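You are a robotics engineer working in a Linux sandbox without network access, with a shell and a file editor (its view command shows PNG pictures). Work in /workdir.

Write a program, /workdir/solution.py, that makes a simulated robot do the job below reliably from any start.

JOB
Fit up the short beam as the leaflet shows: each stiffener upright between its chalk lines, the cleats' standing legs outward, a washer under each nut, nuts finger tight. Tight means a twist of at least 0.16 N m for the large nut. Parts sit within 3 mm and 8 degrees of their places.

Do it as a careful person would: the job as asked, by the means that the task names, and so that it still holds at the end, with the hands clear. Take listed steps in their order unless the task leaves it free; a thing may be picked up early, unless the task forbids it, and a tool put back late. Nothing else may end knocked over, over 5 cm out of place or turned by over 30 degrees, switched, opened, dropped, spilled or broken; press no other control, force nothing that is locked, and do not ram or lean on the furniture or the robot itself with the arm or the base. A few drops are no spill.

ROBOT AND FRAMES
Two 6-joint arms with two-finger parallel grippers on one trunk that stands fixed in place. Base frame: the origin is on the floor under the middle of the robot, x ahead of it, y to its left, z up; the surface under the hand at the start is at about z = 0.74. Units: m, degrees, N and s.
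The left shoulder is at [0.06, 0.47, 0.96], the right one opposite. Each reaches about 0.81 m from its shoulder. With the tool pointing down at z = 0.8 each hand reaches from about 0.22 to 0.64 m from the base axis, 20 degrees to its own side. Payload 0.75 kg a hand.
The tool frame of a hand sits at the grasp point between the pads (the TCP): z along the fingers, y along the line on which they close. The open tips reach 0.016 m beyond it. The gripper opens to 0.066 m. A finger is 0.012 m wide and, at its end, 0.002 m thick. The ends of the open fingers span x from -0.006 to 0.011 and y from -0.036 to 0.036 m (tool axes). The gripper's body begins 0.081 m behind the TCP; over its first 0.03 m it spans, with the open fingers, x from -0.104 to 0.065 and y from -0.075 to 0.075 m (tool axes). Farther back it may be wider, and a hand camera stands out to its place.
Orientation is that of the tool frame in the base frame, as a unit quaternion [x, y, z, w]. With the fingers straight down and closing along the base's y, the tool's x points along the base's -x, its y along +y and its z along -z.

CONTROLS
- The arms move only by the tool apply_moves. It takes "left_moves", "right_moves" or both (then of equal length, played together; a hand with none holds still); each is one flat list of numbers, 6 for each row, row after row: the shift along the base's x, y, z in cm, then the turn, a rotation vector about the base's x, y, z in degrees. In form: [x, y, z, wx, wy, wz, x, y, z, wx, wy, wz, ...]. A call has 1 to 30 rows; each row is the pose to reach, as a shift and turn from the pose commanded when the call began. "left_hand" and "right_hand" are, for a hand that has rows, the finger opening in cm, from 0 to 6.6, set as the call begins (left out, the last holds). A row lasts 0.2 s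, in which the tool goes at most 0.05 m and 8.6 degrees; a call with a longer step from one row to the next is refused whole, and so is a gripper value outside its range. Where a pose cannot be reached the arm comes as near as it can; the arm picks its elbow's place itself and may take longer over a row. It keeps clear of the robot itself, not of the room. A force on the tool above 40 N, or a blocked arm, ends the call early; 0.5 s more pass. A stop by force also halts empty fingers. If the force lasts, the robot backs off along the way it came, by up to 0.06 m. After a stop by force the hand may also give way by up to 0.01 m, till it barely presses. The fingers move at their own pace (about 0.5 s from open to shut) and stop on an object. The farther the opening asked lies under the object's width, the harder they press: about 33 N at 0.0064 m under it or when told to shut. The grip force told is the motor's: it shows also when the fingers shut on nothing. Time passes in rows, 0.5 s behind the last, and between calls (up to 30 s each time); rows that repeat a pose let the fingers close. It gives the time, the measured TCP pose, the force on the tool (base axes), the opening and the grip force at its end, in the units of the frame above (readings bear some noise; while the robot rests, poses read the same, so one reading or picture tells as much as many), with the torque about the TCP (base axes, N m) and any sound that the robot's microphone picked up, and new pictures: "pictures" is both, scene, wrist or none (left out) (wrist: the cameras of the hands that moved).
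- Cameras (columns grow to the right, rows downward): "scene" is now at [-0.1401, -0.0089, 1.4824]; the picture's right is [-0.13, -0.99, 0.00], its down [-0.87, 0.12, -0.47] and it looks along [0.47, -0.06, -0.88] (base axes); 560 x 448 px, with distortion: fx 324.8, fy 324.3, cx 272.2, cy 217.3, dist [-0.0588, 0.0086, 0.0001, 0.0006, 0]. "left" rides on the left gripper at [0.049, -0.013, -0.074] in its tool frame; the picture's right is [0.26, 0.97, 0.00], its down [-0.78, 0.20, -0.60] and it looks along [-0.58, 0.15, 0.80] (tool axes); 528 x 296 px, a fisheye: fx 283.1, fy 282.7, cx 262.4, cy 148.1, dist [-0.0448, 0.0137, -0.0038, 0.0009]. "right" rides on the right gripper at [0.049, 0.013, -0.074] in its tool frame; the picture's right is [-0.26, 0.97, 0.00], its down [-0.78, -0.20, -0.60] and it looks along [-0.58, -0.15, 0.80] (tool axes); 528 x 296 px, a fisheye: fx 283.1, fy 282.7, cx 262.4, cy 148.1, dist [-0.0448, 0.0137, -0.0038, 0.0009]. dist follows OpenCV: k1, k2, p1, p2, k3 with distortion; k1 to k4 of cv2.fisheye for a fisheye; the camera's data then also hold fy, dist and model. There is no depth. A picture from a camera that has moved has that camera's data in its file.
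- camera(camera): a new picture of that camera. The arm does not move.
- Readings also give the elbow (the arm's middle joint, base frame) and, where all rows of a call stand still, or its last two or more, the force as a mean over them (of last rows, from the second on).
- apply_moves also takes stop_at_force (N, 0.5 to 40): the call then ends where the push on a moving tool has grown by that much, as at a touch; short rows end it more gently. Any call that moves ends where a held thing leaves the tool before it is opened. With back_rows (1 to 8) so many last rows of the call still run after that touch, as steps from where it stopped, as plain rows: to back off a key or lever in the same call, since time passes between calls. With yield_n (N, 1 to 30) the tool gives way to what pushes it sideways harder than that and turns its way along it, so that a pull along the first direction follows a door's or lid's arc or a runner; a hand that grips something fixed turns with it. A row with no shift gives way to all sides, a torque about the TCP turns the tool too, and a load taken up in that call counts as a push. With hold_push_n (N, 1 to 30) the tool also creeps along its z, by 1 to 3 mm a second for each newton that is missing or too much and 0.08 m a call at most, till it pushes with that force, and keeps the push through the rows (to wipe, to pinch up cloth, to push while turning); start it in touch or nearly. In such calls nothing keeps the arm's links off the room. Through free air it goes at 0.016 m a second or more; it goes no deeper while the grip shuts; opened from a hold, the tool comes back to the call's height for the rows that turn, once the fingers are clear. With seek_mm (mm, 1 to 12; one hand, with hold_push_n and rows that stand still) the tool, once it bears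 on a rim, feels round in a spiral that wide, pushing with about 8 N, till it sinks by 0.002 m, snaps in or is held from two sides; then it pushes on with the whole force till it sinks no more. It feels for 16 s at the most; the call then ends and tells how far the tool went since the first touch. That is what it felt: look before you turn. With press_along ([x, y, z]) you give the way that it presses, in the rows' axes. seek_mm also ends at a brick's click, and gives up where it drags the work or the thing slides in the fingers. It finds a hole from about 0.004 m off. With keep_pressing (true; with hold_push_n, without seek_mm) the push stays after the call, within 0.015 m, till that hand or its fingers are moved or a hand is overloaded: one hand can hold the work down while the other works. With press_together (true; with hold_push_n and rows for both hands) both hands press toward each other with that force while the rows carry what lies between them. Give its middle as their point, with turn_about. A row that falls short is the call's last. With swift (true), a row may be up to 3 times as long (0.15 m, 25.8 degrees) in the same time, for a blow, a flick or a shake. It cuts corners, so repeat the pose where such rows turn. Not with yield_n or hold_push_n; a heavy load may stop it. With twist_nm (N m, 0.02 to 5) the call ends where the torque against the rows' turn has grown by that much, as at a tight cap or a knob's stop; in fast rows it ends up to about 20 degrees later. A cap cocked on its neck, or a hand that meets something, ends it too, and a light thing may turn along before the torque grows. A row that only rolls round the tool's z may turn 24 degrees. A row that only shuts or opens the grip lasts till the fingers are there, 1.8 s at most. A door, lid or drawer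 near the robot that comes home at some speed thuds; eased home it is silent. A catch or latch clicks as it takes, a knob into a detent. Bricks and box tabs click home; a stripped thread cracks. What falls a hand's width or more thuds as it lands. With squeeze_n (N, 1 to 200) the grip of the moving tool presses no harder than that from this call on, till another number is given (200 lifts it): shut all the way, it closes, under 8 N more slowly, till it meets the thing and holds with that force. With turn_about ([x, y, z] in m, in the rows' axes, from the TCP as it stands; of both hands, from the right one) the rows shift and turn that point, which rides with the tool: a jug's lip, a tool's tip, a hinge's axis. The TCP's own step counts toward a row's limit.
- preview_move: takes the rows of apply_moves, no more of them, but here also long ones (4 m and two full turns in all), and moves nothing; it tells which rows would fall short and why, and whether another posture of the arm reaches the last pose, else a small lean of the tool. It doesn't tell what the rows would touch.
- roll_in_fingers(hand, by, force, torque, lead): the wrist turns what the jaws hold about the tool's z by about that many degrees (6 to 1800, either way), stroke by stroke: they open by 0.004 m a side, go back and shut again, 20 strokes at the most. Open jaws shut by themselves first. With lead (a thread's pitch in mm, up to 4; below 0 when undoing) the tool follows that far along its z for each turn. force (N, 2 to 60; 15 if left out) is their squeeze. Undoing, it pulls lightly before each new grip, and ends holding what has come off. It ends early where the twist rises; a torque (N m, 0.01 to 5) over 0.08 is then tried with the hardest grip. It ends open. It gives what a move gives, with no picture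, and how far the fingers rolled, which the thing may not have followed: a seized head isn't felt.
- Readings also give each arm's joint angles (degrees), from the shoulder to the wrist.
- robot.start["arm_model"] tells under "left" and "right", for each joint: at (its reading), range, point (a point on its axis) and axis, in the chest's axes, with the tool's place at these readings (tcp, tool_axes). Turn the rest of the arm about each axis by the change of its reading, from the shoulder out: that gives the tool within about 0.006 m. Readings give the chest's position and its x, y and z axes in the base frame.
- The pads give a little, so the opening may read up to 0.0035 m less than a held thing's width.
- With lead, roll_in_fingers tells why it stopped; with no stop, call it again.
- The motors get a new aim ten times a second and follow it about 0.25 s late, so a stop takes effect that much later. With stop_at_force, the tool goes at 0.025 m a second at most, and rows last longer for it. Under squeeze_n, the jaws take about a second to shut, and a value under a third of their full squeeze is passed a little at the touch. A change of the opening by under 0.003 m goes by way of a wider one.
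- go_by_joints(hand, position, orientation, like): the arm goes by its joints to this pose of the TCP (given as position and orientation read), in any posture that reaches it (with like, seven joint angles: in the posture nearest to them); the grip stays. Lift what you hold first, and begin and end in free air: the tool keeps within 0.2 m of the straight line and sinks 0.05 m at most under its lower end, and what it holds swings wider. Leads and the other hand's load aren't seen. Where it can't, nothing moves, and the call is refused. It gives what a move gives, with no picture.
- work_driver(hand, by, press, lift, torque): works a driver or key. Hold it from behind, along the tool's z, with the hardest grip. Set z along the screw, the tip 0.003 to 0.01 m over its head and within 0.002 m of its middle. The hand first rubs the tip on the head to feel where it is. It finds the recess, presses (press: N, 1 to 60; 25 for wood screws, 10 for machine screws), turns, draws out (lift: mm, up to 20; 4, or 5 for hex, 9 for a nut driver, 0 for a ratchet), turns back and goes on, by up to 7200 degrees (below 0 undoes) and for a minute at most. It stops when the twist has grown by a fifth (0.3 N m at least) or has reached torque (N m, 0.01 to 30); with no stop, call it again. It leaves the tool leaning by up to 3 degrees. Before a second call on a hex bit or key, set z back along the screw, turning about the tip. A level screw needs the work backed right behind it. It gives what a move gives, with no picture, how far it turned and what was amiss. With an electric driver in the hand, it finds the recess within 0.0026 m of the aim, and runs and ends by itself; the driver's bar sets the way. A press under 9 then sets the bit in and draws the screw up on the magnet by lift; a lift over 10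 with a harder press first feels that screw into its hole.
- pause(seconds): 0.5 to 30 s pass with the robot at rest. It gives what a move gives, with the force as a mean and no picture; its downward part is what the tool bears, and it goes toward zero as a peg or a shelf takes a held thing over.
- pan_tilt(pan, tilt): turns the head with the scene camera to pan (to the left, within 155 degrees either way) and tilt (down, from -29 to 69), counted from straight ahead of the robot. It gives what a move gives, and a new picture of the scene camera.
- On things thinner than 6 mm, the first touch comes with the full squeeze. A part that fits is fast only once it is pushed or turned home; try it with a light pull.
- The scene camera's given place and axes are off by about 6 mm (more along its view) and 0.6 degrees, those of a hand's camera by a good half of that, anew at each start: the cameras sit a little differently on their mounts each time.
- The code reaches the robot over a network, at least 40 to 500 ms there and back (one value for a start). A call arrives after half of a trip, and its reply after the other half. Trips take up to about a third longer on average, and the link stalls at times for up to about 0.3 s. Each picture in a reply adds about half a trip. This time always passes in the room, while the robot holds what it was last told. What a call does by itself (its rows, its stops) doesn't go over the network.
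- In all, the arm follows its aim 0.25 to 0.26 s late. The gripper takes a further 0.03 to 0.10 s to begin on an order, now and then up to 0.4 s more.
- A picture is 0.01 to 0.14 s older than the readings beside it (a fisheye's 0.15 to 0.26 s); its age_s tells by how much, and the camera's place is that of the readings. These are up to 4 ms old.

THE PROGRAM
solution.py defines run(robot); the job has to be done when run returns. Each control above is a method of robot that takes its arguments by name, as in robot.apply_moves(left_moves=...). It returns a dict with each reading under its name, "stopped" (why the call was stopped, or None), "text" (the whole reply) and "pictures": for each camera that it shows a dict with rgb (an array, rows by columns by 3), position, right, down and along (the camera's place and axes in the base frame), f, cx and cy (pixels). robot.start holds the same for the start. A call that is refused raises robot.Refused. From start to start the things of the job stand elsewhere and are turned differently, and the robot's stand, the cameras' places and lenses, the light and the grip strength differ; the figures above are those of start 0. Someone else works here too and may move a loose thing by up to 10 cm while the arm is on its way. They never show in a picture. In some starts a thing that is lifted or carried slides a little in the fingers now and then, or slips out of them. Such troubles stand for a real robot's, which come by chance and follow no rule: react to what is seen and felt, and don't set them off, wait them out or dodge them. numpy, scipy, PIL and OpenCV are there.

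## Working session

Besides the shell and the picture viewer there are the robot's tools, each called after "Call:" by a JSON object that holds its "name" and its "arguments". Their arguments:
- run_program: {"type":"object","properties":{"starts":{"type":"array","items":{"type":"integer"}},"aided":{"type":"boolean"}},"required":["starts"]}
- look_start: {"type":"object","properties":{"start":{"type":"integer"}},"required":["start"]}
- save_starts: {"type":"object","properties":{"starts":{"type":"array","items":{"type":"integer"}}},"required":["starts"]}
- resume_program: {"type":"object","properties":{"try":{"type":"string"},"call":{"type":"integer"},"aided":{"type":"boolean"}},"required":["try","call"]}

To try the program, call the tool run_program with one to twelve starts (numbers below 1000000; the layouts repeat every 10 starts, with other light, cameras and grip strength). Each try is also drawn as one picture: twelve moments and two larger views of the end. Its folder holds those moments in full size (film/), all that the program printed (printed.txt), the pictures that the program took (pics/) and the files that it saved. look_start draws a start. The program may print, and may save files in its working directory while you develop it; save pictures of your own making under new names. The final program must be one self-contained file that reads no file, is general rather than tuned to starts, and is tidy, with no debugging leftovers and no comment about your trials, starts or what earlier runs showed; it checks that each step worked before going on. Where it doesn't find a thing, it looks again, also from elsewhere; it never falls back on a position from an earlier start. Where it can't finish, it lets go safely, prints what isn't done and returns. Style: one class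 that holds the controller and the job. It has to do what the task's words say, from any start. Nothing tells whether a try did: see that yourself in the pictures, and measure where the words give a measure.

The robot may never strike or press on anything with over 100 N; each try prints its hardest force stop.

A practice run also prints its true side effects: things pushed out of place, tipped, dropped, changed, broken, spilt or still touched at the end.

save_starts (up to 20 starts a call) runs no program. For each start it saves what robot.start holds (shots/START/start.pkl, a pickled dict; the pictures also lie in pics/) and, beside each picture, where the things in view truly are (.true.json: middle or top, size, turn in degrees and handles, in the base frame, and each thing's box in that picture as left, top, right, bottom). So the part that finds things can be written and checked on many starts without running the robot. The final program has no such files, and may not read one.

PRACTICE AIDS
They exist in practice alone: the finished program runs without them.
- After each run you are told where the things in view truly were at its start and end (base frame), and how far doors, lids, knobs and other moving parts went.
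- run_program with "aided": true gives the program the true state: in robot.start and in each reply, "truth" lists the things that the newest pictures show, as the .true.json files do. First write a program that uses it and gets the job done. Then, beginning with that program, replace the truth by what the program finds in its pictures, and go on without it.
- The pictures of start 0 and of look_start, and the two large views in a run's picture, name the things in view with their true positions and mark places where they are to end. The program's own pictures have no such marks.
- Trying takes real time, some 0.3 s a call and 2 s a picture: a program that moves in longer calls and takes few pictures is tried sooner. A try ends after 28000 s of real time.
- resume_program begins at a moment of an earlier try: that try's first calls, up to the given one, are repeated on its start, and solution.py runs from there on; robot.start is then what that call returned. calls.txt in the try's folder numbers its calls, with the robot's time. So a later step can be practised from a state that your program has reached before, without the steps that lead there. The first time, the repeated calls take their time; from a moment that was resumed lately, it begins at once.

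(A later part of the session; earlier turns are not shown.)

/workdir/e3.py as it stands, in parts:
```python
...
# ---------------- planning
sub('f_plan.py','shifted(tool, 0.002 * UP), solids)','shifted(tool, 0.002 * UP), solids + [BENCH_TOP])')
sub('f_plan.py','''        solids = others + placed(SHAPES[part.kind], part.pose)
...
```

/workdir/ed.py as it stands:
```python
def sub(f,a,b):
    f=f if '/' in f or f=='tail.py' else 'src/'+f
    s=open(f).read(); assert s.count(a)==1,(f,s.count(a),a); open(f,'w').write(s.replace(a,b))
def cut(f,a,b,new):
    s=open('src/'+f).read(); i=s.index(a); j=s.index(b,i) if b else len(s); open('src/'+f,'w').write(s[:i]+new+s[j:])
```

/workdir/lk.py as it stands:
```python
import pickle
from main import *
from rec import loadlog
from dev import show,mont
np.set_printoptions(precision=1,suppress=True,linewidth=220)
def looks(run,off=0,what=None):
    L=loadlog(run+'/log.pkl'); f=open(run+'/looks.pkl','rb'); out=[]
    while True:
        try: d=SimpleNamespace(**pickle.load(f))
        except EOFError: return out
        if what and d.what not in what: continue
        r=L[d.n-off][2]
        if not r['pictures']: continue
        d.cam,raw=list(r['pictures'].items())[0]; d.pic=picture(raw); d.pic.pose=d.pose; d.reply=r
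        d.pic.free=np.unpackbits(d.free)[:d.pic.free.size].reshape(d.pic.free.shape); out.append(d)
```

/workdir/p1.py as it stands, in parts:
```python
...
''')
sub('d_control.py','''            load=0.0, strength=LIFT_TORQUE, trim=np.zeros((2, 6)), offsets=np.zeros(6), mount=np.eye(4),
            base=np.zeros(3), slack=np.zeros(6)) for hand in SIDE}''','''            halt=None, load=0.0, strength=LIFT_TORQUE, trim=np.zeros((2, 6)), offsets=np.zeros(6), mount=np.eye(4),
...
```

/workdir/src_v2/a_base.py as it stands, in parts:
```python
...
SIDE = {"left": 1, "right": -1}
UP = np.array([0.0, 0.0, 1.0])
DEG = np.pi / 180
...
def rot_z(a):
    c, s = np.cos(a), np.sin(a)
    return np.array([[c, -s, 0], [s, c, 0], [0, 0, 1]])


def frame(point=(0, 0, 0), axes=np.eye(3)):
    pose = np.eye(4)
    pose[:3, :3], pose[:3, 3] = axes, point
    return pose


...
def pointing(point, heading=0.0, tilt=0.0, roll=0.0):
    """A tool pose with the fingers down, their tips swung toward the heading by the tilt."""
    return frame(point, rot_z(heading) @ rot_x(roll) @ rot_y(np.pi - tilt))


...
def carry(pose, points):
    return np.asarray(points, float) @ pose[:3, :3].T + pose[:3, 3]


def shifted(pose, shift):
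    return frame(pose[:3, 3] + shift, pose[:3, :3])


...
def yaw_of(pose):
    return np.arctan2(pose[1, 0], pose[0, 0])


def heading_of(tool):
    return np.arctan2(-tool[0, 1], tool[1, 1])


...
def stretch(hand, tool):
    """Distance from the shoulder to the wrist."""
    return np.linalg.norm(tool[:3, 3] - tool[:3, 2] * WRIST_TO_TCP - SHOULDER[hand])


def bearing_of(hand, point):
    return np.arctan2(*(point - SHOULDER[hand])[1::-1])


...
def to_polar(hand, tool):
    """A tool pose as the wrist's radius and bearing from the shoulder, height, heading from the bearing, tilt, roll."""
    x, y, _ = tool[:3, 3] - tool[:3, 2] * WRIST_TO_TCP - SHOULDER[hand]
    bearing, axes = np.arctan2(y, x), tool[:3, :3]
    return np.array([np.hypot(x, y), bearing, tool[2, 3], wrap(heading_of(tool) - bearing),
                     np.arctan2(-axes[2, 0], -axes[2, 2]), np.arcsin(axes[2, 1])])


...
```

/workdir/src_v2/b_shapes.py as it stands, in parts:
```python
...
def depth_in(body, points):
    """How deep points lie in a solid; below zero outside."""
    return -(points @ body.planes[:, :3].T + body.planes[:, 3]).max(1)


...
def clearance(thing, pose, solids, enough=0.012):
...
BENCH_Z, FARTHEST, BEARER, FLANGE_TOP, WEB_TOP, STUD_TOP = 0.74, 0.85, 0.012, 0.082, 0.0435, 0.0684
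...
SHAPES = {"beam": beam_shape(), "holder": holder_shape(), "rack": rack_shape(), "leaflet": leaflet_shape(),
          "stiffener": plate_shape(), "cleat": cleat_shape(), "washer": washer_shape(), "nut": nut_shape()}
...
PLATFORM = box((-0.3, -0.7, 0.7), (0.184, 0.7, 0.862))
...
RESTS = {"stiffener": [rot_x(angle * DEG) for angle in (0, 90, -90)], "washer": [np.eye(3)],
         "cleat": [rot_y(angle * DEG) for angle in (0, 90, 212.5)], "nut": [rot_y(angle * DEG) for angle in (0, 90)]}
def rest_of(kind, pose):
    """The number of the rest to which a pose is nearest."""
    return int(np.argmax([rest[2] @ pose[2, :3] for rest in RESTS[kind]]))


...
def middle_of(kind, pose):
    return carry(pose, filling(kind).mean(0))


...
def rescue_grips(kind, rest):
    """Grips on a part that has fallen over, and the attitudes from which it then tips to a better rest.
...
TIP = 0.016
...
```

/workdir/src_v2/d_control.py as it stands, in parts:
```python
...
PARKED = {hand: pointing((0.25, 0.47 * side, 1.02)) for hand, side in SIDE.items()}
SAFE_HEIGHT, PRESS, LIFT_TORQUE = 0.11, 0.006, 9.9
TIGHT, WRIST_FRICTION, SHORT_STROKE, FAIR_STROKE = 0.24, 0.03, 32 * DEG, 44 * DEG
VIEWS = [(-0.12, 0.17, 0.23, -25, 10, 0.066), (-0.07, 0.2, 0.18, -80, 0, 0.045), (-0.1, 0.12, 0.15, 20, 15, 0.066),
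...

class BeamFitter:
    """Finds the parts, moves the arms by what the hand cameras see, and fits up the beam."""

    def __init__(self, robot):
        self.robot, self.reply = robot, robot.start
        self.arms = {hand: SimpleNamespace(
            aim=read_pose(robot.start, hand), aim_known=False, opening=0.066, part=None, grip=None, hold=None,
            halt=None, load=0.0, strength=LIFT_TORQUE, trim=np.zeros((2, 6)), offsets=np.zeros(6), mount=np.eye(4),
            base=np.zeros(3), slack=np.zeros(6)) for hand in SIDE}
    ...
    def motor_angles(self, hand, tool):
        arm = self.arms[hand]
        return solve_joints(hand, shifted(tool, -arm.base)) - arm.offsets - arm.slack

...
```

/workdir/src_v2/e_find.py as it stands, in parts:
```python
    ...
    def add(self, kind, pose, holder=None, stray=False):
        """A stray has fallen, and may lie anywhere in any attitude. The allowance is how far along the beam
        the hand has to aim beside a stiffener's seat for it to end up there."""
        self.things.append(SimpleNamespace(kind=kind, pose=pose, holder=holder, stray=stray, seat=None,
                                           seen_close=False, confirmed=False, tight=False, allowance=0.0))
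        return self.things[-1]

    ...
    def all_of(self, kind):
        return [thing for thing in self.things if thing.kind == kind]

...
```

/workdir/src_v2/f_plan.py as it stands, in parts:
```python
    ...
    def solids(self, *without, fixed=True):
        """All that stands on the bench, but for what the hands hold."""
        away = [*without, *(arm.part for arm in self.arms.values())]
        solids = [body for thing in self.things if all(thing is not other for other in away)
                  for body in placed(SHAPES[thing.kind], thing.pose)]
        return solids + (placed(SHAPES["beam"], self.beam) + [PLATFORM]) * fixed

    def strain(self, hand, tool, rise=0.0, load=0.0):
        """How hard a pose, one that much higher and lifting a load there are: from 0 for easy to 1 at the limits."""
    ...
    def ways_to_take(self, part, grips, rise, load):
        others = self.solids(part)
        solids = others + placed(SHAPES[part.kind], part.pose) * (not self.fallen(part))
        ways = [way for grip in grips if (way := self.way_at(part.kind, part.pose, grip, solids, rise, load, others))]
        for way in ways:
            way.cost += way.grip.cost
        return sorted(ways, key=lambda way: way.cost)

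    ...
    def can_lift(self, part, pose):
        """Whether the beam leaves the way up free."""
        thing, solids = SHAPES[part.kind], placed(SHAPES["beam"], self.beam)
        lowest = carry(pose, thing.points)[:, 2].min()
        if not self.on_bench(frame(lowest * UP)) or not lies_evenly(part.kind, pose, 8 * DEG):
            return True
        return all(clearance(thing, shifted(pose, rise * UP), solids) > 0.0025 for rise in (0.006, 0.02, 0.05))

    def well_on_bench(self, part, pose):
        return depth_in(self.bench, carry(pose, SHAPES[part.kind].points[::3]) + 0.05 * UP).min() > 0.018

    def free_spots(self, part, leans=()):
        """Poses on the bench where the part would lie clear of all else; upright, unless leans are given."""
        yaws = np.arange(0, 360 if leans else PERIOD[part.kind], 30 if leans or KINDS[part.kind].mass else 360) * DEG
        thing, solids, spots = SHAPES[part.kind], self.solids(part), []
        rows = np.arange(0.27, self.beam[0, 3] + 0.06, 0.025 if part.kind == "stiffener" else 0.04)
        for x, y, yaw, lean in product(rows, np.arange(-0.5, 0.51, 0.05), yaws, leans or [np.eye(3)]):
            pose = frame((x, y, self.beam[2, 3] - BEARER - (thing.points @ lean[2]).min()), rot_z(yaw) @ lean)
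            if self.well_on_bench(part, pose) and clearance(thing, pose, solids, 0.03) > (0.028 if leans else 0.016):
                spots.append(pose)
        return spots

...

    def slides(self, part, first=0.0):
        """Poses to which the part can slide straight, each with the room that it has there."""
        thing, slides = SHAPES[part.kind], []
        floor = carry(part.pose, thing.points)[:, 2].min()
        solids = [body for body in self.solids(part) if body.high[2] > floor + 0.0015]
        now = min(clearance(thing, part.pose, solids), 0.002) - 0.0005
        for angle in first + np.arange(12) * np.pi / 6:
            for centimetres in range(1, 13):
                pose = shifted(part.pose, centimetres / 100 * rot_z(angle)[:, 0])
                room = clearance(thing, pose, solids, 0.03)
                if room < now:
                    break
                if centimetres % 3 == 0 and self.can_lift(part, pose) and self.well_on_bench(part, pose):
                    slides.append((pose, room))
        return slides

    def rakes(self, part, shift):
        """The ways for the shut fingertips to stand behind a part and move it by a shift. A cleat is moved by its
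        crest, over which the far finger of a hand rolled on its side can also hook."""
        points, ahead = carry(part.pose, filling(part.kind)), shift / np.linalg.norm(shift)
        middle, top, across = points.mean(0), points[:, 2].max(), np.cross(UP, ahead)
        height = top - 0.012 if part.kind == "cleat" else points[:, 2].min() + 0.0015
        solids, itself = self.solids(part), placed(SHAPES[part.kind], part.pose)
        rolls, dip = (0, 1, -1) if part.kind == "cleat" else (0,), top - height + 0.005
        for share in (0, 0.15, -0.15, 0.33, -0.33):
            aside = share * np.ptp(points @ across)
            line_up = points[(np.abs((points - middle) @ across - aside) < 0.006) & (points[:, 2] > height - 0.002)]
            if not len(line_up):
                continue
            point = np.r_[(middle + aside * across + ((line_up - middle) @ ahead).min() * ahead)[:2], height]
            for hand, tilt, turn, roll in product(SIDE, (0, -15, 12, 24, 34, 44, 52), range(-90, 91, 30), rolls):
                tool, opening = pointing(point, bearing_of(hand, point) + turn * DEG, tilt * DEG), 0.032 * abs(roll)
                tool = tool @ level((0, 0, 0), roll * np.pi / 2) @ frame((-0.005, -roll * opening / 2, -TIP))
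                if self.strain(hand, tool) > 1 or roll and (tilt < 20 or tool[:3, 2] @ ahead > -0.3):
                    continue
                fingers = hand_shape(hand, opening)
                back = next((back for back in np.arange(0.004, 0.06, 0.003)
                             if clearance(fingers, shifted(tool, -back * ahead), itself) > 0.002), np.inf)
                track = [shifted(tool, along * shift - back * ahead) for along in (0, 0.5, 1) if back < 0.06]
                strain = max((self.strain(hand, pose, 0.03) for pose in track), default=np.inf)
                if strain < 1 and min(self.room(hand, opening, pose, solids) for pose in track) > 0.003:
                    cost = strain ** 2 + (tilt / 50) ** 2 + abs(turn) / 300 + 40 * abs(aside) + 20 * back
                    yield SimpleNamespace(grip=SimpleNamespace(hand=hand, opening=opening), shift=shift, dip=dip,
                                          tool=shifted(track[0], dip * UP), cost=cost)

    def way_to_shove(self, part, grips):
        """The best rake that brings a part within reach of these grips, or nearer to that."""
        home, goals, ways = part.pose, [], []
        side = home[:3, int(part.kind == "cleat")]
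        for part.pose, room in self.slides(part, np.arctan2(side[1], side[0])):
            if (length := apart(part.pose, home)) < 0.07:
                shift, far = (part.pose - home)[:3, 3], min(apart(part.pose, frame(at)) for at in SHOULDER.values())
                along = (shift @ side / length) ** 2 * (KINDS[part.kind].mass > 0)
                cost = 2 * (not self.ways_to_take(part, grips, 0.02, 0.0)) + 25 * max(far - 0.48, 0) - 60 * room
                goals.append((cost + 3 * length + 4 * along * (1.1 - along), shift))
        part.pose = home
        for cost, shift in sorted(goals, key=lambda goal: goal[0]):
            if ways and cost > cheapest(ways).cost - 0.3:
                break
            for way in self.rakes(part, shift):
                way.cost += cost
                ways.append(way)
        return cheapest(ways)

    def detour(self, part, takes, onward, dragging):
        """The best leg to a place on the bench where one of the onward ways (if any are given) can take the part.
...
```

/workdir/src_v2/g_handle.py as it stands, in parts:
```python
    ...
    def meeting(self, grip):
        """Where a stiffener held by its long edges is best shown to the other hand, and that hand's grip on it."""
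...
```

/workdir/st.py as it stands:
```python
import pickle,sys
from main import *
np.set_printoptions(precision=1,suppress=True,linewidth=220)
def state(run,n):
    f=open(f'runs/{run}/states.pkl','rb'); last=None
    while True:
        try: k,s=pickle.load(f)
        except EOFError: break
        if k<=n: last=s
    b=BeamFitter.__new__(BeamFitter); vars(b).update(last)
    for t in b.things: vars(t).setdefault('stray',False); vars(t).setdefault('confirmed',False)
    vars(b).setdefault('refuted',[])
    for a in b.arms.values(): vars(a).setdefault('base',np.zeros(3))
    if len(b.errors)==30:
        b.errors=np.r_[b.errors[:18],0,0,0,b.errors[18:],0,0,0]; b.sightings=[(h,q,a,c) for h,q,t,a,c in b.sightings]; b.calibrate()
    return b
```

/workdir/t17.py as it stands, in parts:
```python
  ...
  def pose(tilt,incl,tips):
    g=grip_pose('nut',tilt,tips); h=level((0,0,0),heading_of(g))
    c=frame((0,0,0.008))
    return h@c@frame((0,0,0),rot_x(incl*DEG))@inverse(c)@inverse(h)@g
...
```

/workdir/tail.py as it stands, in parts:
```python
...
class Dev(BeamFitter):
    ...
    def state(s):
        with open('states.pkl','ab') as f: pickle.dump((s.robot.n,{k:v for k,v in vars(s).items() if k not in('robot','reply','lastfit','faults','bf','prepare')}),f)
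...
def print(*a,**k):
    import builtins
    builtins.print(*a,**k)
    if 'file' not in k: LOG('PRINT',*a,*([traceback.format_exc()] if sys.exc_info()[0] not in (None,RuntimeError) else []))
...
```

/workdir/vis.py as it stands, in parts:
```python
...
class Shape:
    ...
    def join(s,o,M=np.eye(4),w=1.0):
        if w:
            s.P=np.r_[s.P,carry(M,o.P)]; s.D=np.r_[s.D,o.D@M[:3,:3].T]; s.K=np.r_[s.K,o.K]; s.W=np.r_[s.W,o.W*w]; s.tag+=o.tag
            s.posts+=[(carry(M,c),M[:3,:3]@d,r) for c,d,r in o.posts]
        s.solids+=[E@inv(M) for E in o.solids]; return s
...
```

```bash
cd /workdir; cat > t51.py <<'E'
# fallen stiffener near its holder: planning chain
from t32 import *
RUN={0:'033_start80',1:'033_start81',3:'033_start83',4:'033_start84',5:'033_start85',8:'033_start88',9:'033_start89',6:'033_start86'}
def base(lay):
    s=state(RUN[lay],20); s.reply=None
    for a in s.arms.values(): a.part=None
    return s
def flat(s,x,y,yaw,rest):
    p=frame((0,0,0),rot_z(yaw*DEG)@RESTS['stiffener'][rest]); m=middle_of('stiffener',p)
    return shifted(p,np.array([x,y,s.beam[2,3]-BEARER+0.004])-m)
def chain_of(s,part,verbose=False):
    log=[]
    for k in range(5):
        grips,_=rescue_grips('stiffener',rest_of('stiffener',part.pose))
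        takes=s.ways_to_take(part,grips,0.03,0)[:12]
        if takes and s.can_lift(part,part.pose):
            t=next((t for t in takes if s.meeting(t.grip)),None)
            return log+['TAKE' if t else 'TAKE-nomeet'],bool(t)
        leg=takes and s.detour(part,takes,[],True)
        if leg: sh=(leg.put-leg.take.tool)[:3,3]; log.append(f"drag{sh[:2]*1000}")
        elif w:=s.way_to_shove(part,grips): sh=0.9*w.shift; log.append(f"shove{w.shift[:2]*1000} {w.grip.hand[0]} t{to_polar(w.grip.hand,w.tool)[4]/DEG:.0f} h{heading_of(w.tool)/DEG:.0f}")
        else: return log+['NOWAY'],False
        part.pose=shifted(part.pose,sh)
    return log+['LOOP'],False
if __name__=='__main__':
    s=base(5); print(s.beam[:3,3]*1000,s.bench.low*1000,s.bench.high*1000); print((s.bench.corners[s.bench.corners[:,2]<0.8][:,:2]*1000).round().tolist())
    off=s.beam[:3,3]-(0.445,-0.05,0.752)
    part=max(s.all_of('stiffener'),key=lambda p:p.pose[1,3]); print(part.holder.pose[:3,3]*1000); part.holder=None; part.stray=True
    for rest in (1,2):
        part.pose=flat(s,0.254+off[0],0.293+off[1],-101,rest); t=time.time()
        print('clear',clearance(SHAPES['stiffener'],part.pose,s.solids(part)),'depth',depth_in(s.bench, carry(part.pose, SHAPES[part.kind].points[::3]) + 0.05 * UP).min())
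        side=part.pose[:3,0]; sl=s.slides(part,np.arctan2(side[1],side[0])); print('slides',[((p-part.pose)[:2,3]*1000).round().tolist() for p,r in sl])
        print(chain_of(s,part),time.time()-t)
E
OMP_NUM_THREADS=1 python t51.py
```

```text
[440.4 -47.7 751.8] [ 223.5 -708.5  740. ] [850.  590.8 940. ]
[[850.0, -677.0], [850.0, 591.0], [829.0, -705.0], [821.0, -707.0], [800.0, -708.0], [752.0, 591.0], [657.0, -708.0], [275.0, 588.0], [251.0, -709.0], [244.0, -708.0], [243.0, 588.0], [227.0, -699.0], [226.0, 580.0], [225.0, -647.0], [224.0, 526.0], [224.0, -540.0], [223.0, 352.0]]
[296.1 295.8 739.6]
clear -0.0018586324929222298 depth -0.005822829475723185
slides []
(['NOWAY'], False) 0.038988351821899414
clear -0.0024438481540771106 depth -0.005491228671999193
slides []
(['NOWAY'], False) 0.033986568450927734
```

```bash
cd /workdir; ls runs/039_start1015/pics | tr '\n' ' '; ls runs/039_start1015/film; sed -n 18,52p runs/039_start1015/calls.txt | tr '\n' ';'
```

```text
000_left.json 000_left.png 000_right.json 000_right.png 000_scene.json 000_scene.png 003_scene.json 003_scene.png 004_scene.json 004_scene.png 005_scene.json 005_scene.png 006_left.json 006_left.png 008_left.json 008_left.png 009_left.json 009_left.png 011_left.json 011_left.png 012_left.json 012_left.png 015_right.json 015_right.png 017_right.json 017_right.png 018_right.json 018_right.png 020_right.json 020_right.png 021_right.json 021_right.png 024_left.json 024_left.png 026_left.json 026_left.png 031_left.json 031_left.png 037_left.json 037_left.png 040_scene.json 040_scene.png 041_right.json 041_right.png 045_left.json 045_left.png 048_right.json 048_right.png 051_left.json 051_left.png 052_left.json 052_left.png 054_left.json 054_left.png 055_left.json 055_left.png 056_left.json 056_left.png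 058_left.json 058_left.png 059_left.json 059_left.png 061_left.json 061_left.png 062_left.json 062_left.png 064_left.json 064_left.png 065_left.json 065_left.png 067_left.json 067_left.png 068_left.json 068_left.png 069_left.json 069_left.png 00_0s.png
01_6s.png
02_27s.png
03_41s.png
04_55s.png
05_70s.png
06_99s.png
07_136s.png
08_185s.png
09_226s.png
10_268s.png
11_295s.png
18 64.4 s apply_moves;19 66.3 s apply_moves;20 67.7 s apply_moves;21 69.2 s apply_moves;22 70.2 s apply_moves;23 72.9 s apply_moves;24 73.7 s apply_moves;25 74.7 s apply_moves;26 75.6 s apply_moves;27 76.4 s go_by_joints;28 80.1 s apply_moves;29 99.0 s apply_moves;30 99.0 s camera;31 112.6 s apply_moves;32 135.7 s apply_moves;33 140.3 s apply_moves;34 161.3 s apply_moves;35 166.1 s apply_moves;36 185.4 s apply_moves;37 189.6 s apply_moves;38 205.9 s apply_moves;39 212.7 s apply_moves;40 215.1 s apply_moves;41 226.0 s apply_moves;42 228.7 s apply_moves;43 238.7 s apply_moves;44 241.5 s apply_moves;45 251.8 s apply_moves;46 254.5 s apply_moves;47 267.9 s apply_moves;48 270.6 s apply_moves;49 281.2 s apply_moves;50 284.0 s apply_moves;51 295.2 s apply_moves;
```

```bash
cd /workdir; python - <<'E'
import cv2,numpy as np
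d='runs/039_start1015/pics/'
ims=[cv2.imread(d+n+'.png') for n in ('037_left','045_left','064_left','065_left')]
cv2.imwrite('v/a.png',np.vstack([np.hstack(ims[:2]),np.hstack(ims[2:])]))
E
```

```text
(no output)
```

View /workdir/v/a.png

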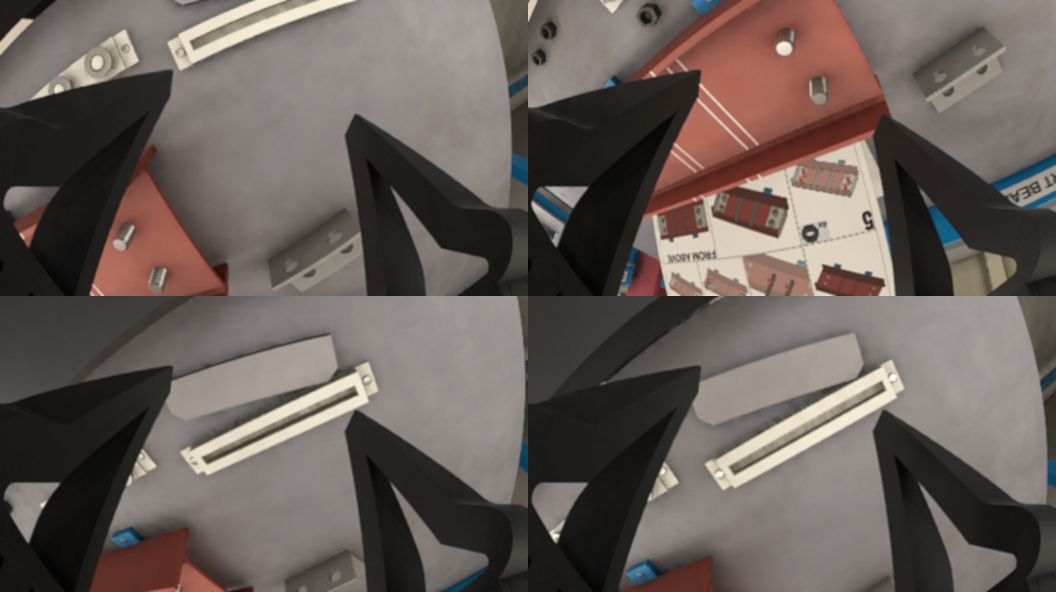

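```bash
cd /workdir; cat > t52.py <<'E'
from t51 import *
import sys
def cases(lay,side,n,seed=0):
    s=base(lay); rng=np.random.default_rng(seed+lay*10+side+1)
    part=max(s.all_of('stiffener'),key=lambda p:side*p.pose[1,3]); h=part.holder.pose[:3,3]; part.holder=None; part.stray=True; out=[]
    while len(out)<n:
        near=len(out)%2==0
        x,y=h[:2]+(rng.uniform(-0.075,-0.03) if near else rng.uniform(0.03,0.2),rng.uniform(-0.04,0.04) if near else side*rng.uniform(-0.13,0.04))
        yaw=90+rng.normal()*(12 if near else 35)+180*rng.integers(2); p=flat(s,x,y,yaw,1+rng.integers(2))
        if clearance(SHAPES['stiffener'],p,s.solids(part))>-0.001: out.append(p)
    return s,part,out
if __name__=='__main__':
  for lay in map(int,sys.argv[2:]):
    for side in (1,-1):
        s,part,P=cases(lay,side,int(sys.argv[1])); good=0; t=time.process_time()
        for p in P:
            part.pose=p; log,ok=chain_of(s,part); good+=ok
            if not ok or len(log)>2: print('  ',lay,side,(middle_of('stiffener',p)[:2]*1000).round(),f"y{yaw_of(p)/DEG:.0f}",' '.join(log),flush=True)
        print(lay,side,good,'/',len(P),f"{time.process_time()-t:.0f}s",flush=True)
E
export OMP_NUM_THREADS=1; (timeout 280 python t52.py 12 5 1 > a.txt & timeout 280 python t52.py 12 0 8 > b.txt; wait); cat a.txt b.txt | cut -c1-200
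```

```text
   5 1 [249. 302.] y-91 NOWAY
   5 1 [232. 332.] y86 NOWAY
   5 1 [244. 325.] y86 NOWAY
   5 1 [240. 270.] y92 NOWAY
   5 1 [237. 297.] y90 NOWAY
   5 1 [246. 307.] y-96 NOWAY
   5 1 [473. 262.] y126 TAKE-nomeet
5 1 5 / 12 1s
   5 -1 [ 229. -382.] y-84 NOWAY
   5 -1 [ 243. -404.] y97 NOWAY
   5 -1 [ 226. -389.] y75 NOWAY
   5 -1 [ 222. -413.] y-101 NOWAY
   5 -1 [ 484. -312.] y107 NOWAY
   5 -1 [ 227. -430.] y-88 NOWAY
   5 -1 [ 227. -397.] y-100 NOWAY
5 -1 5 / 12 7s
   1 1 [544. 234.] y79 NOWAY
1 1 11 / 12 14s
1 -1 12 / 12 2s
   0 1 [234. 277.] y85 NOWAY
   0 1 [249. 314.] y87 NOWAY
   0 1 [240. 298.] y-100 NOWAY
   0 1 [241. 276.] y93 shove[ 16.2 -25.3] l t-15 h-5 NOWAY
   0 1 [242. 271.] y97 NOWAY
   0 1 [229. 267.] y-100 NOWAY
0 1 6 / 12 1s
   0 -1 [ 254. -417.] y98 NOWAY
   0 -1 [ 250. -364.] y-97 NOWAY
   0 -1 [ 248. -368.] y-81 NOWAY
   0 -1 [ 230. -372.] y94 NOWAY
   0 -1 [ 244. -423.] y-69 NOWAY
   0 -1 [ 250. -376.] y85 NOWAY
0 -1 6 / 12 1s
   8 1 [495. 230.] y72 TAKE-nomeet
   8 1 [514. 219.] y-118 shove[-26.4  14.3] l t12 h-87 shove[14.3 26.4] l t12 h-37 TAKE
   8 1 [393. 328.] y79 TAKE-nomeet
8 1 10 / 12 15s
   8 -1 [ 403. -384.] y83 shove[ -7.3 -59.6] r t0 h54 shove[-24.  18.] r t0 h3 TAKE
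   8 -1 [ 574. -253.] y-85 NOWAY
   8 -1 [ 534. -265.] y-43 NOWAY
   8 -1 [ 568. -246.] y57 drag[120.   0.] TAKE-nomeet
   8 -1 [ 546. -238.] y79 NOWAY
   8 -1 [ 606. -253.] y96 NOWAY
   8 -1 [ 583. -239.] y-93 NOWAY
8 -1 6 / 12 4s
```

```bash
cd /workdir; sed -n 1,20p src/a_base.py; cat > p3.py <<'E'
from ed import *
cut('f_plan.py','''    def well_on_bench(self, part, pose):''','''    def free_spots(self''','''    def inset(self, part, pose):
        """How far a part lies within the bench as the head sees it."""
        return depth_in(self.bench, carry(pose, SHAPES[part.kind].points[::3]) + 0.05 * UP).min()

''')
sub('f_plan.py','''            if self.well_on_bench(part, pose) and clearance(thing, pose, solids, 0.03) > (0.028 if leans else 0.016):
''','''            if self.inset(part, pose) > INSET and clearance(thing, pose, solids, 0.03) > (0.028 if leans else 0.016):
''')
cut('f_plan.py','''    def slides(self, part, first=0.0):''','''    def rakes(self, part, shift):''','''    def leeway(self, part):
        """A function that gives the part's room after a slide by so many centimetres along x and y; or None where
        it would run into something or come too near the bench's edge."""
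        thing, home = SHAPES[part.kind], part.pose
        floor = carry(home, thing.points)[:, 2].min()
        solids = [body for body in self.solids(part) if body.high[2] > floor + 0.0015]
        least, inset = min(clearance(thing, home, solids), 0.002) - 0.0005, min(self.inset(part, home) - 0.005, INSET)

        @lru_cache(maxsize=None)
        def room_after(x, y):
            pose = shifted(home, (x / 100, y / 100, 0))
            room = clearance(thing, pose, solids, 0.03)
            return room if room > least - 0.001 * (least < 0) and self.inset(part, pose) > inset else None

        return room_after

    def slides(self, part, first=0.0):
        """Poses to which the part can slide straight, each with the room that it has there."""
        room_after, slides = self.leeway(part), []
        for angle in np.unique(np.r_[first + np.arange(0, 360, 30), np.arange(0, 360, 90)]) * DEG:
            for centimetres in range(1, 13):
                shift = centimetres * rot_z(angle)[:, 0]
                if (room := room_after(*shift[:2])) is None:
                    break
                if centimetres % 3 == 0 and self.can_lift(part, pose := shifted(part.pose, shift / 100)):
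                    slides.append((pose, room))
        return slides

    def way_out(self, part, grips):
        """A function that tells how many centimetres a shifted part has still to slide, round all that is in its way,
        till one of these grips takes it."""
        home, room_after, goals = part.pose, self.leeway(part), []
        for x, y, _ in flood([(0, 0)], room_after, 32):
            part.pose = shifted(home, (x / 100, y / 100, 0))
            if len(goals) < 6 and x % 3 == y % 3 == 0 and self.ways_to_take(part, grips, 0.02, 0.0):
                goals.append((x, y))
        part.pose, table = home, np.array(flood(goals, room_after, 40) or [(0, 0, 0)])
        return lambda shift: bool(goals) * (table[:, 2] + 4 * np.abs(table[:, :2] - 100 * shift[:2]).sum(1)).min()

''')
sub('f_plan.py','''product(SIDE, (0, -15, 12, 24, 34, 44, 52), range(-90, 91, 30), rolls):''','''product(SIDE, RAKE_TILTS, range(-90, 91, 30), rolls):''')
sub('f_plan.py','''        side = home[:3, int(part.kind == "cleat")]
        for part.pose, room in self.slides(part, np.arctan2(side[1], side[0])):
''','''        side, still_to_go = home[:3, int(part.kind == "cleat")], self.way_out(part, grips)
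        for part.pose, room in self.slides(part, np.arctan2(side[1], side[0]) / DEG):
''')
sub('f_plan.py','''                cost = 2 * (not self.ways_to_take(part, grips, 0.02, 0.0)) + 25 * max(far - 0.48, 0) - 60 * room
                goals.append((cost + 3 * length + 4 * along * (1.1 - along), shift))
''','''                cost = 0 if self.ways_to_take(part, grips, 0.02, 0.0) else 2 + 0.5 * still_to_go(shift)
                cost += 25 * max(far - 0.48, 0) - 60 * room + 3 * length + 4 * along * (1.1 - along)
                goals.append((cost, shift))
''')
sub('d_control.py','''SAFE_HEIGHT, PRESS, LIFT_TORQUE = 0.11, 0.006, 9.9
''','''SAFE_HEIGHT, INSET, PRESS, LIFT_TORQUE = 0.11, 0.018, 0.006, 9.9
RAKE_TILTS = 0, -15, -30, 12, 24, 34, 44, 52
''')
sub('d_control.py','''class BeamFitter:''','''def flood(cells, room_at, most):
    """The cells of a grid that have room and lie up to so many steps from these, nearest first, as (x, y, steps)."""
    table, seen = [(x, y, 0) for x, y in cells], set(cells)
    for x, y, steps in table:
        for cell in ((x + 1, y), (x - 1, y), (x, y + 1), (x, y - 1)) if steps < most else ():
            if cell not in seen and room_at(*cell) is not None:
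                seen.add(cell)
                table.append((*cell, steps + 1))
    return table


class BeamFitter:''')
E
cat ed.py; python p3.py; ./build.sh; grep -n well_on_bench src/*.py; sed -i 's/for k in range(5):/for k in range(8):/' t51.py; export OMP_NUM_THREADS=1; python t51.py | tail -6
```

```text
"""Fits up the short beam: stiffeners, cleats, washers and nuts, in the leaflet's order."""

from functools import lru_cache
from itertools import product
from types import SimpleNamespace

import cv2
import numpy as np
from scipy.optimize import linear_sum_assignment
from scipy.spatial import ConvexHull
from scipy.spatial.transform import Rotation

SIDE = {"left": 1, "right": -1}
UP = np.array([0.0, 0.0, 1.0])
DEG = np.pi / 180


# ---------------------------------------------------------------- poses (4 x 4 matrices)

def rot_x(a):
def sub(f,a,b):
    f=f if '/' in f or f=='tail.py' else 'src/'+f
    s=open(f).read(); assert s.count(a)==1,(f,s.count(a),a); open(f,'w').write(s.replace(a,b))
def cut(f,a,b,new):
    s=open('src/'+f).read(); i=s.index(a); j=s.index(b,i) if b else len(s); open('src/'+f,'w').write(s[:i]+new+s[j:])
clear -0.0018586324929222298 depth -0.005822829475723185
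slides [[1.0, 30.0], [2.0, 60.0], [3.0, 90.0], [4.0, 120.0], [0.0, 30.0], [0.0, 60.0], [0.0, 90.0], [0.0, 120.0], [-1.0, -30.0], [0.0, -30.0]]
(['shove[ 0. 60.] l t-15 h7', 'shove[11.4 58.9] l t-15 h-17', 'TAKE'], True) 2.767611265182495
clear -0.0024438481540771106 depth -0.005491228671999193
slides [[1.0, 30.0], [2.0, 60.0], [3.0, 90.0], [4.0, 120.0], [0.0, 30.0], [0.0, 60.0], [0.0, 90.0], [0.0, 120.0], [-1.0, -30.0], [-2.0, -60.0], [-3.0, -90.0], [-4.0, -120.0], [0.0, -30.0], [0.0, -60.0], [-0.0, -90.0]]
(['shove[ 0. 60.] l t-15 h7', 'shove[11.4 58.9] l t-15 h-17', 'shove[ 0. 60.] l t-15 h-65', 'TAKE-nomeet'], False) 2.763594627380371
```

```bash
cd /workdir; cmp solution.py clean_v2.py && echo "solution = clean_v2"; diff <(cat src_v2/*.py) <(cat src/*.py) | head -120
```

```text
solution = clean_v2
1083c1083,1084
< SAFE_HEIGHT, PRESS, LIFT_TORQUE = 0.11, 0.006, 9.9
---
> SAFE_HEIGHT, INSET, PRESS, LIFT_TORQUE = 0.11, 0.018, 0.006, 9.9
> RAKE_TILTS = 0, -15, -30, 12, 24, 34, 44, 52
1092a1094,1104
> def flood(cells, room_at, most):
>     """The cells of a grid that have room and lie up to so many steps from these, nearest first, as (x, y, steps)."""
>     table, seen = [(x, y, 0) for x, y in cells], set(cells)
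>     for x, y, steps in table:
>         for cell in ((x + 1, y), (x - 1, y), (x, y + 1), (x, y - 1)) if steps < most else ():
>             if cell not in seen and room_at(*cell) is not None:
>                 seen.add(cell)
>                 table.append((*cell, steps + 1))
>     return table
> 
> 
1829,1830c1841,1843
<     def well_on_bench(self, part, pose):
<         return depth_in(self.bench, carry(pose, SHAPES[part.kind].points[::3]) + 0.05 * UP).min() > 0.018
---
>     def inset(self, part, pose):
>         """How far a part lies within the bench as the head sees it."""
>         return depth_in(self.bench, carry(pose, SHAPES[part.kind].points[::3]) + 0.05 * UP).min()
1839c1852
<             if self.well_on_bench(part, pose) and clearance(thing, pose, solids, 0.03) > (0.028 if leans else 0.016):
---
>             if self.inset(part, pose) > INSET and clearance(thing, pose, solids, 0.03) > (0.028 if leans else 0.016):
1855a1869,1884
>     def leeway(self, part):
>         """A function that gives the part's room after a slide by so many centimetres along x and y; or None where
>         it would run into something or come too near the bench's edge."""
>         thing, home = SHAPES[part.kind], part.pose
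>         floor = carry(home, thing.points)[:, 2].min()
>         solids = [body for body in self.solids(part) if body.high[2] > floor + 0.0015]
>         least, inset = min(clearance(thing, home, solids), 0.002) - 0.0005, min(self.inset(part, home) - 0.005, INSET)
> 
>         @lru_cache(maxsize=None)
>         def room_after(x, y):
>             pose = shifted(home, (x / 100, y / 100, 0))
>             room = clearance(thing, pose, solids, 0.03)
>             return room if room > least - 0.001 * (least < 0) and self.inset(part, pose) > inset else None
> 
>         return room_after
> 
1858,1862c1887,1888
<         thing, slides = SHAPES[part.kind], []
<         floor = carry(part.pose, thing.points)[:, 2].min()
<         solids = [body for body in self.solids(part) if body.high[2] > floor + 0.0015]
<         now = min(clearance(thing, part.pose, solids), 0.002) - 0.0005
<         for angle in first + np.arange(12) * np.pi / 6:
---
>         room_after, slides = self.leeway(part), []
>         for angle in np.unique(np.r_[first + np.arange(0, 360, 30), np.arange(0, 360, 90)]) * DEG:
1864,1866c1890,1891
<                 pose = shifted(part.pose, centimetres / 100 * rot_z(angle)[:, 0])
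<                 room = clearance(thing, pose, solids, 0.03)
<                 if room < now:
---
>                 shift = centimetres * rot_z(angle)[:, 0]
>                 if (room := room_after(*shift[:2])) is None:
1868c1893
<                 if centimetres % 3 == 0 and self.can_lift(part, pose) and self.well_on_bench(part, pose):
---
>                 if centimetres % 3 == 0 and self.can_lift(part, pose := shifted(part.pose, shift / 100)):
1871a1897,1907
>     def way_out(self, part, grips):
>         """A function that tells how many centimetres a shifted part has still to slide, round all that is in its way,
>         till one of these grips takes it."""
>         home, room_after, goals = part.pose, self.leeway(part), []
>         for x, y, _ in flood([(0, 0)], room_after, 32):
>             part.pose = shifted(home, (x / 100, y / 100, 0))
>             if len(goals) < 6 and x % 3 == y % 3 == 0 and self.ways_to_take(part, grips, 0.02, 0.0):
>                 goals.append((x, y))
>         part.pose, table = home, np.array(flood(goals, room_after, 40) or [(0, 0, 0)])
>         return lambda shift: bool(goals) * (table[:, 2] + 4 * np.abs(table[:, :2] - 100 * shift[:2]).sum(1)).min()
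> 
1886c1922
<             for hand, tilt, turn, roll in product(SIDE, (0, -15, 12, 24, 34, 44, 52), range(-90, 91, 30), rolls):
---
>             for hand, tilt, turn, roll in product(SIDE, RAKE_TILTS, range(-90, 91, 30), rolls):
1904,1905c1940,1941
<         side = home[:3, int(part.kind == "cleat")]
<         for part.pose, room in self.slides(part, np.arctan2(side[1], side[0])):
---
>         side, still_to_go = home[:3, int(part.kind == "cleat")], self.way_out(part, grips)
>         for part.pose, room in self.slides(part, np.arctan2(side[1], side[0]) / DEG):
1909,1910c1945,1947
<                 cost = 2 * (not self.ways_to_take(part, grips, 0.02, 0.0)) + 25 * max(far - 0.48, 0) - 60 * room
<                 goals.append((cost + 3 * length + 4 * along * (1.1 - along), shift))
---
>                 cost = 0 if self.ways_to_take(part, grips, 0.02, 0.0) else 2 + 0.5 * still_to_go(shift)
>                 cost += 25 * max(far - 0.48, 0) - 60 * room + 3 * length + 4 * along * (1.1 - along)
>                 goals.append((cost, shift))
```

```bash
cd /workdir; export OMP_NUM_THREADS=1; (timeout 240 python t52.py 12 5 1 > a.txt & timeout 240 python t52.py 12 0 8 > b.txt; wait); cat a.txt b.txt | sed 's/shove//g; s/  */ /g' | cut -c1-220
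```

```text
 5 1 [249. 302.] y-91 [ 0. 60.] l t-15 h8 [ 0. 60.] l t-15 h-45 [ 0. 60.] l t-15 h-35 [15.3 25.8] l t-15 h-23 TAKE
 5 1 [232. 332.] y86 [ 0. 60.] l t-15 h-21 [ 0. 60.] l t-15 h-12 [ 0. 30.] l t-15 h-31 [ 0. 30.] l t-15 h-24 [ 0. 30.] l t-15 h-16 [ 0. -30.] l t-15 h35 [ 0. 30.] l t-15 h-16 [ 0. -30.] l t-15 h35 LOOP
 5 1 [244. 325.] y86 [ 0. 60.] l t-15 h-50 [ 0. 60.] l t-15 h-42 [33.9 49.5] l t-15 h-32 TAKE
 5 1 [240. 270.] y92 [ 0. 60.] l t-15 h3 [ 0. 60.] l t-15 h-21 [ 0. 60.] l t-15 h-42 [28.3 52.9] l t-15 h-32 TAKE
 5 1 [237. 297.] y90 [ 0. 60.] l t-15 h6 [ 0. 60.] l t-15 h-17 [ 0. 60.] l t-15 h-38 [29.6 52.2] l t-15 h-25 TAKE
 5 1 [246. 307.] y-96 [ 0. 60.] l t-15 h8 [ 0. 60.] l t-15 h-44 [ 0. 60.] l t-15 h-34 [17.5 24.4] l t-15 h-22 TAKE
 5 1 [473. 262.] y126 TAKE-nomeet
5 1 10 / 12 37s
 5 -1 [ 229. -382.] y-84 [ 0. -60.] r t-15 h-16 [ 0. -60.] r t-15 h32 [ 6.7 -59.6] r t-15 h-12 [ 6.7 -59.6] r t-15 h-1 [ 17.8 -24.1] r t-15 h-18 TAKE
 5 -1 [ 243. -404.] y97 [ 0. -60.] r t-15 h7 [ 0. -60.] r t-15 h25 [ 0. -60.] r t-15 h10 [ 35.9 -48.1] r t-15 h-8 TAKE
 5 -1 [ 226. -389.] y75 [ 0. 60.] r t-15 h2 [ 0. 30.] r t-15 h-10 [ 0. -30.] r t0 h-9 [ 0. 30.] r t-15 h-10 [ 0. -30.] r t0 h-9 [ 0. 30.] r t-15 h-10 [ 0. -30.] r t0 h-9 [ 0. 30.] r t-15 h-10 LOOP
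 5 -1 [ 222. -413.] y-101 [ 0. -60.] r t-15 h-21 [ 0. -60.] r t-15 h-5 [ 0. -60.] r t-15 h-22 [ 0. -30.] r t-15 h-11 [ 19.2 -56.8] r t-15 h-19 [19.8 22.5] r t-15 h-57 TAKE
 5 -1 [ 484. -312.] y107 [ 0. -30.] r t0 h49 [28.6 8.9] r t0 h11 TAKE
 5 -1 [ 227. -430.] y-88 [ 0. -60.] r t-15 h4 [ 0. -60.] r t-15 h-11 [ 0. -30.] r t-15 h1 [ 0. -30.] r t-15 h-8 [ 0. -30.] r t-15 h13 [ 0. 30.] r t-15 h-53 [ 0. -30.] r t-15 h13 [ 0. 30.] r t-15 h-53 LOOP
 5 -1 [ 227. -397.] y-100 [10.6 59.1] r t-15 h-0 [10.6 59.1] r t-15 h-11 [19.4 22.9] r t-15 h-27 TAKE
5 -1 10 / 12 71s
 1 1 [544. 234.] y79 NOWAY
1 1 11 / 12 27s
1 -1 12 / 12 3s
 0 1 [234. 277.] y85 [ 0. 60.] l t-15 h3 [ 0. 60.] l t-15 h-21 [ 0. 60.] l t-15 h-42 [ 0. 30.] l t-15 h-31 [ 0. 30.] l t-15 h-24 [ 0. 30.] l t-15 h-16 [ 0. 30.] l t-15 h-8 [ 0. -30.] l t-15 h41 LOOP
 0 1 [249. 314.] y87 [ 0. 60.] l t-15 h-20 [ 0. 60.] l t-15 h-43 [ 0. 60.] l t-15 h-32 [16.5 25.1] l t-15 h-20 TAKE
 0 1 [240. 298.] y-100 [ 0. 60.] l t-15 h-24 [ 0. 60.] l t-15 h-47 [ 0. 60.] l t-15 h-37 [ 20.9 -56.3] l t-15 h18 [10.1 59.1] l t-15 h-35 TAKE
 0 1 [241. 276.] y93 [ 0. 60.] l t-15 h4 [ 0. 60.] l t-15 h-49 [ 0. 60.] l t-15 h-41 [27.6 53.3] l t-15 h-30 TAKE
 0 1 [242. 271.] y97 [ 0. 60.] l t-15 h4 [ 0. 60.] l t-15 h-50 [ 0. 60.] l t-15 h-42 [23.7 55.1] l t-15 h-1 TAKE
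 0 1 [229. 267.] y-100 [ 0. 60.] l t-15 h1 [ 0. 60.] l t-15 h-23 [10.6 59.1] l t-15 h14 [10.6 59.1] l t-15 h-4 [19.3 22.9] l t-15 h11 TAKE
0 1 11 / 12 45s
 0 -1 [ 254. -417.] y98 [ 0. -60.] r t-15 h3 [ 4. -29.7] r t-15 h21 TAKE
 0 -1 [ 250. -364.] y-97 [ 0. -60.] r t-15 h72 [ 0. -60.] r t-15 h33 [ 0. -60.] r t-15 h20 [ 0. -60.] r t-15 h5 [59.5 -7.8] r t-15 h-26 TAKE
 0 -1 [ 248. -368.] y-81 [ 0. -60.] r t-15 h-17 [ 0. -60.] r t-15 h33 [ 0. -60.] r t-15 h20 [ 38.1 -46.4] r t-15 h4 TAKE
 0 -1 [ 230. -372.] y94 [ 0. -60.] r t-15 h15 [ 0. -60.] r t-15 h34 [ 0. -30.] r t-15 h20 [ 0. -30.] r t-15 h12 [ 0. 30.] r t-15 h-39 [ 0. -30.] r t-15 h12 [ 0. 30.] r t-15 h-39 [ 0. -30.] r t-15 h12 LOOP
 0 -1 [ 244. -423.] y-69 [ 0. -60.] r t-15 h32 [ 10.7 -28. ] r t-15 h-9 TAKE
 0 -1 [ 250. -376.] y85 [ 0. -60.] r t-15 h-19 [ 0. -60.] r t-15 h31 [ 0. -60.] r t-15 h17 [ 0. -60.] r t-15 h1 [29.9 -2.4] r t-15 h-23 TAKE
0 -1 11 / 12 24s
 8 1 [495. 230.] y72 TAKE-nomeet
 8 1 [514. 219.] y-118 [-26.4 14.3] l t12 h-87 [14.3 26.4] l t12 h-37 TAKE
 8 1 [393. 328.] y79 TAKE-nomeet
8 1 10 / 12 23s
 8 -1 [ 403. -384.] y83 [ -7.3 -59.6] r t0 h54 [-24. 18.] r t0 h3 TAKE
 8 -1 [ 574. -253.] y-85 NOWAY
 8 -1 [ 568. -246.] y57 drag[120. 0.] TAKE-nomeet
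 8 -1 [ 546. -238.] y79 NOWAY
 8 -1 [ 606. -253.] y96 NOWAY
 8 -1 [ 583. -239.] y-93 NOWAY
8 -1 7 / 12 12s
```

```bash
cd /workdir; cat > t53.py <<'E'
from t52 import *
s,part,P=cases(5,1,1)
for x,y in ((0.232,0.50),(0.225,0.5),(0.215,0.5),(0.232,0.54)):
    part.pose=flat(s,x,y,86,1); grips,_=rescue_grips('stiffener',1)
    for sh in ((0.03,0,0),(0.06,0,0),(0.03,0.03,0),(0.03,0.052,0)):
        R=sorted(s.rakes(part,np.array(sh)),key=lambda w:w.cost)
        home=part.pose; part.pose=shifted(home,np.array(sh)); tk=len(s.ways_to_take(part,grips,0.02,0)); part.pose=home
        print(x,y,sh,'takes',tk,[(round(w.cost,1),round(to_polar('left',w.tool)[4]/DEG),round(heading_of(w.tool)/DEG)) for w in R[:3]])
p=np.array([0.205,0.5,0.7415])
for tilt in (-15,-22,-30,-38,-45):
  for turn in (0,30,60,90,180):
    t=pointing(p,bearing_of('left',p)+turn*DEG,tilt*DEG)@frame((-0.005,0,-TIP)); print(tilt,turn,f"st{s.strain('left',t):.2f} span{stretch('left',t):.3f} room{s.room('left',0,t,[PLATFORM])*1000:.0f}",(s.motor_angles('left',t)/DEG).round())
E
OMP_NUM_THREADS=1 python t53.py; grep -n -A8 "^def pointing" src/a_base.py
```

```text
0.232 0.5 (0.03, 0, 0) takes 2 []
0.232 0.5 (0.06, 0, 0) takes 10 []
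0.232 0.5 (0.03, 0.03, 0) takes 2 []
0.232 0.5 (0.03, 0.052, 0) takes 2 [(np.float64(1.7), -15, 15)]
0.225 0.5 (0.03, 0, 0) takes 0 []
0.225 0.5 (0.06, 0, 0) takes 10 []
0.225 0.5 (0.03, 0.03, 0) takes 0 []
0.225 0.5 (0.03, 0.052, 0) takes 0 []
0.215 0.5 (0.03, 0, 0) takes 0 []
0.215 0.5 (0.06, 0, 0) takes 9 []
0.215 0.5 (0.03, 0.03, 0) takes 0 []
0.215 0.5 (0.03, 0.052, 0) takes 0 []
0.232 0.54 (0.03, 0, 0) takes 2 []
0.232 0.54 (0.06, 0, 0) takes 10 []
0.232 0.54 (0.03, 0.03, 0) takes 2 []
0.232 0.54 (0.03, 0.052, 0) takes 2 []
-15 0 st0.04 span0.209 room-9 [12. 14. 61. -2. 29. -2.]
-15 30 st0.11 span0.203 room-23 [ 21.  13.  62. -13.  28. -13.]
-15 60 stinf span0.186 room-34 [ 29.  12.  66. -27.  24. -22.]
-15 90 stinf span0.160 room-39 [ 35.  10.  71. -46.  19. -27.]
-15 180 stinf span0.088 room-39 [  13.    8.   85. -182.   17.   -2.]
-22 0 st0.00 span0.234 room3 [12. 18. 56. -2. 37. -2.]
-22 30 st0.00 span0.227 room-16 [ 23.  17.  57. -14.  36. -10.]
-22 60 st0.00 span0.206 room-36 [ 34.  16.  62. -28.  31. -16.]
-22 90 stinf span0.172 room-43 [ 42.  14.  68. -48.  25. -17.]
-22 180 stinf span0.066 room-56 [  13.   18.   89. -182.   38.   -2.]
-30 0 st0.00 span0.262 room3 [12. 23. 50. -2. 46. -2.]
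-30 30 st0.00 span0.254 room-6 [ 25.  23.  52. -14.  44.  -8.]
-30 60 st0.00 span0.229 room-36 [ 38.  21.  57. -28.  39. -12.]
-30 90 stinf span0.189 room-52 [ 50.  19.  65. -48.  33. -10.]
-30 180 stinf span0.050 room-77 [  13.   44.   92. -182.   74.   -2.]
-38 0 st0.00 span0.289 room2 [12. 29. 44. -2. 54. -2.]
-38 30 st0.00 span0.280 room2 [ 27.  28.  46. -14.  52.  -7.]
-38 60 st0.00 span0.252 room-35 [ 41.  26.  52. -28.  47. -10.]
-38 90 st0.00 span0.208 room-62 [ 55.  25.  61. -46.  40.  -6.]
-38 180 stinf span0.053 room-81 [  13.   78.   91. -182.  116.   -1.]
-45 0 st0.00 span0.312 room1 [12. 34. 39. -2. 61. -2.]
-45 30 st0.00 span0.302 room1 [ 28.  33.  42. -14.  59.  -6.]
-45 60 st0.00 span0.272 room-34 [ 43.  31.  48. -27.  53.  -8.]
-45 90 st0.00 span0.226 room-70 [ 59.  30.  58. -44.  46.  -4.]
-45 180 stinf span0.070 room-81 [-168.   84.   88. -181.   35.  177.]
45:def pointing(point, heading=0.0, tilt=0.0, roll=0.0):
46-    """A tool pose with the fingers down, their tips swung toward the heading by the tilt."""
47-    return frame(point, rot_z(heading) @ rot_x(roll) @ rot_y(np.pi - tilt))
48-
49-
50-def inverse(pose):
51-    return frame(-pose[:3, :3].T @ pose[:3, 3], pose[:3, :3].T)
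52-
53-
```

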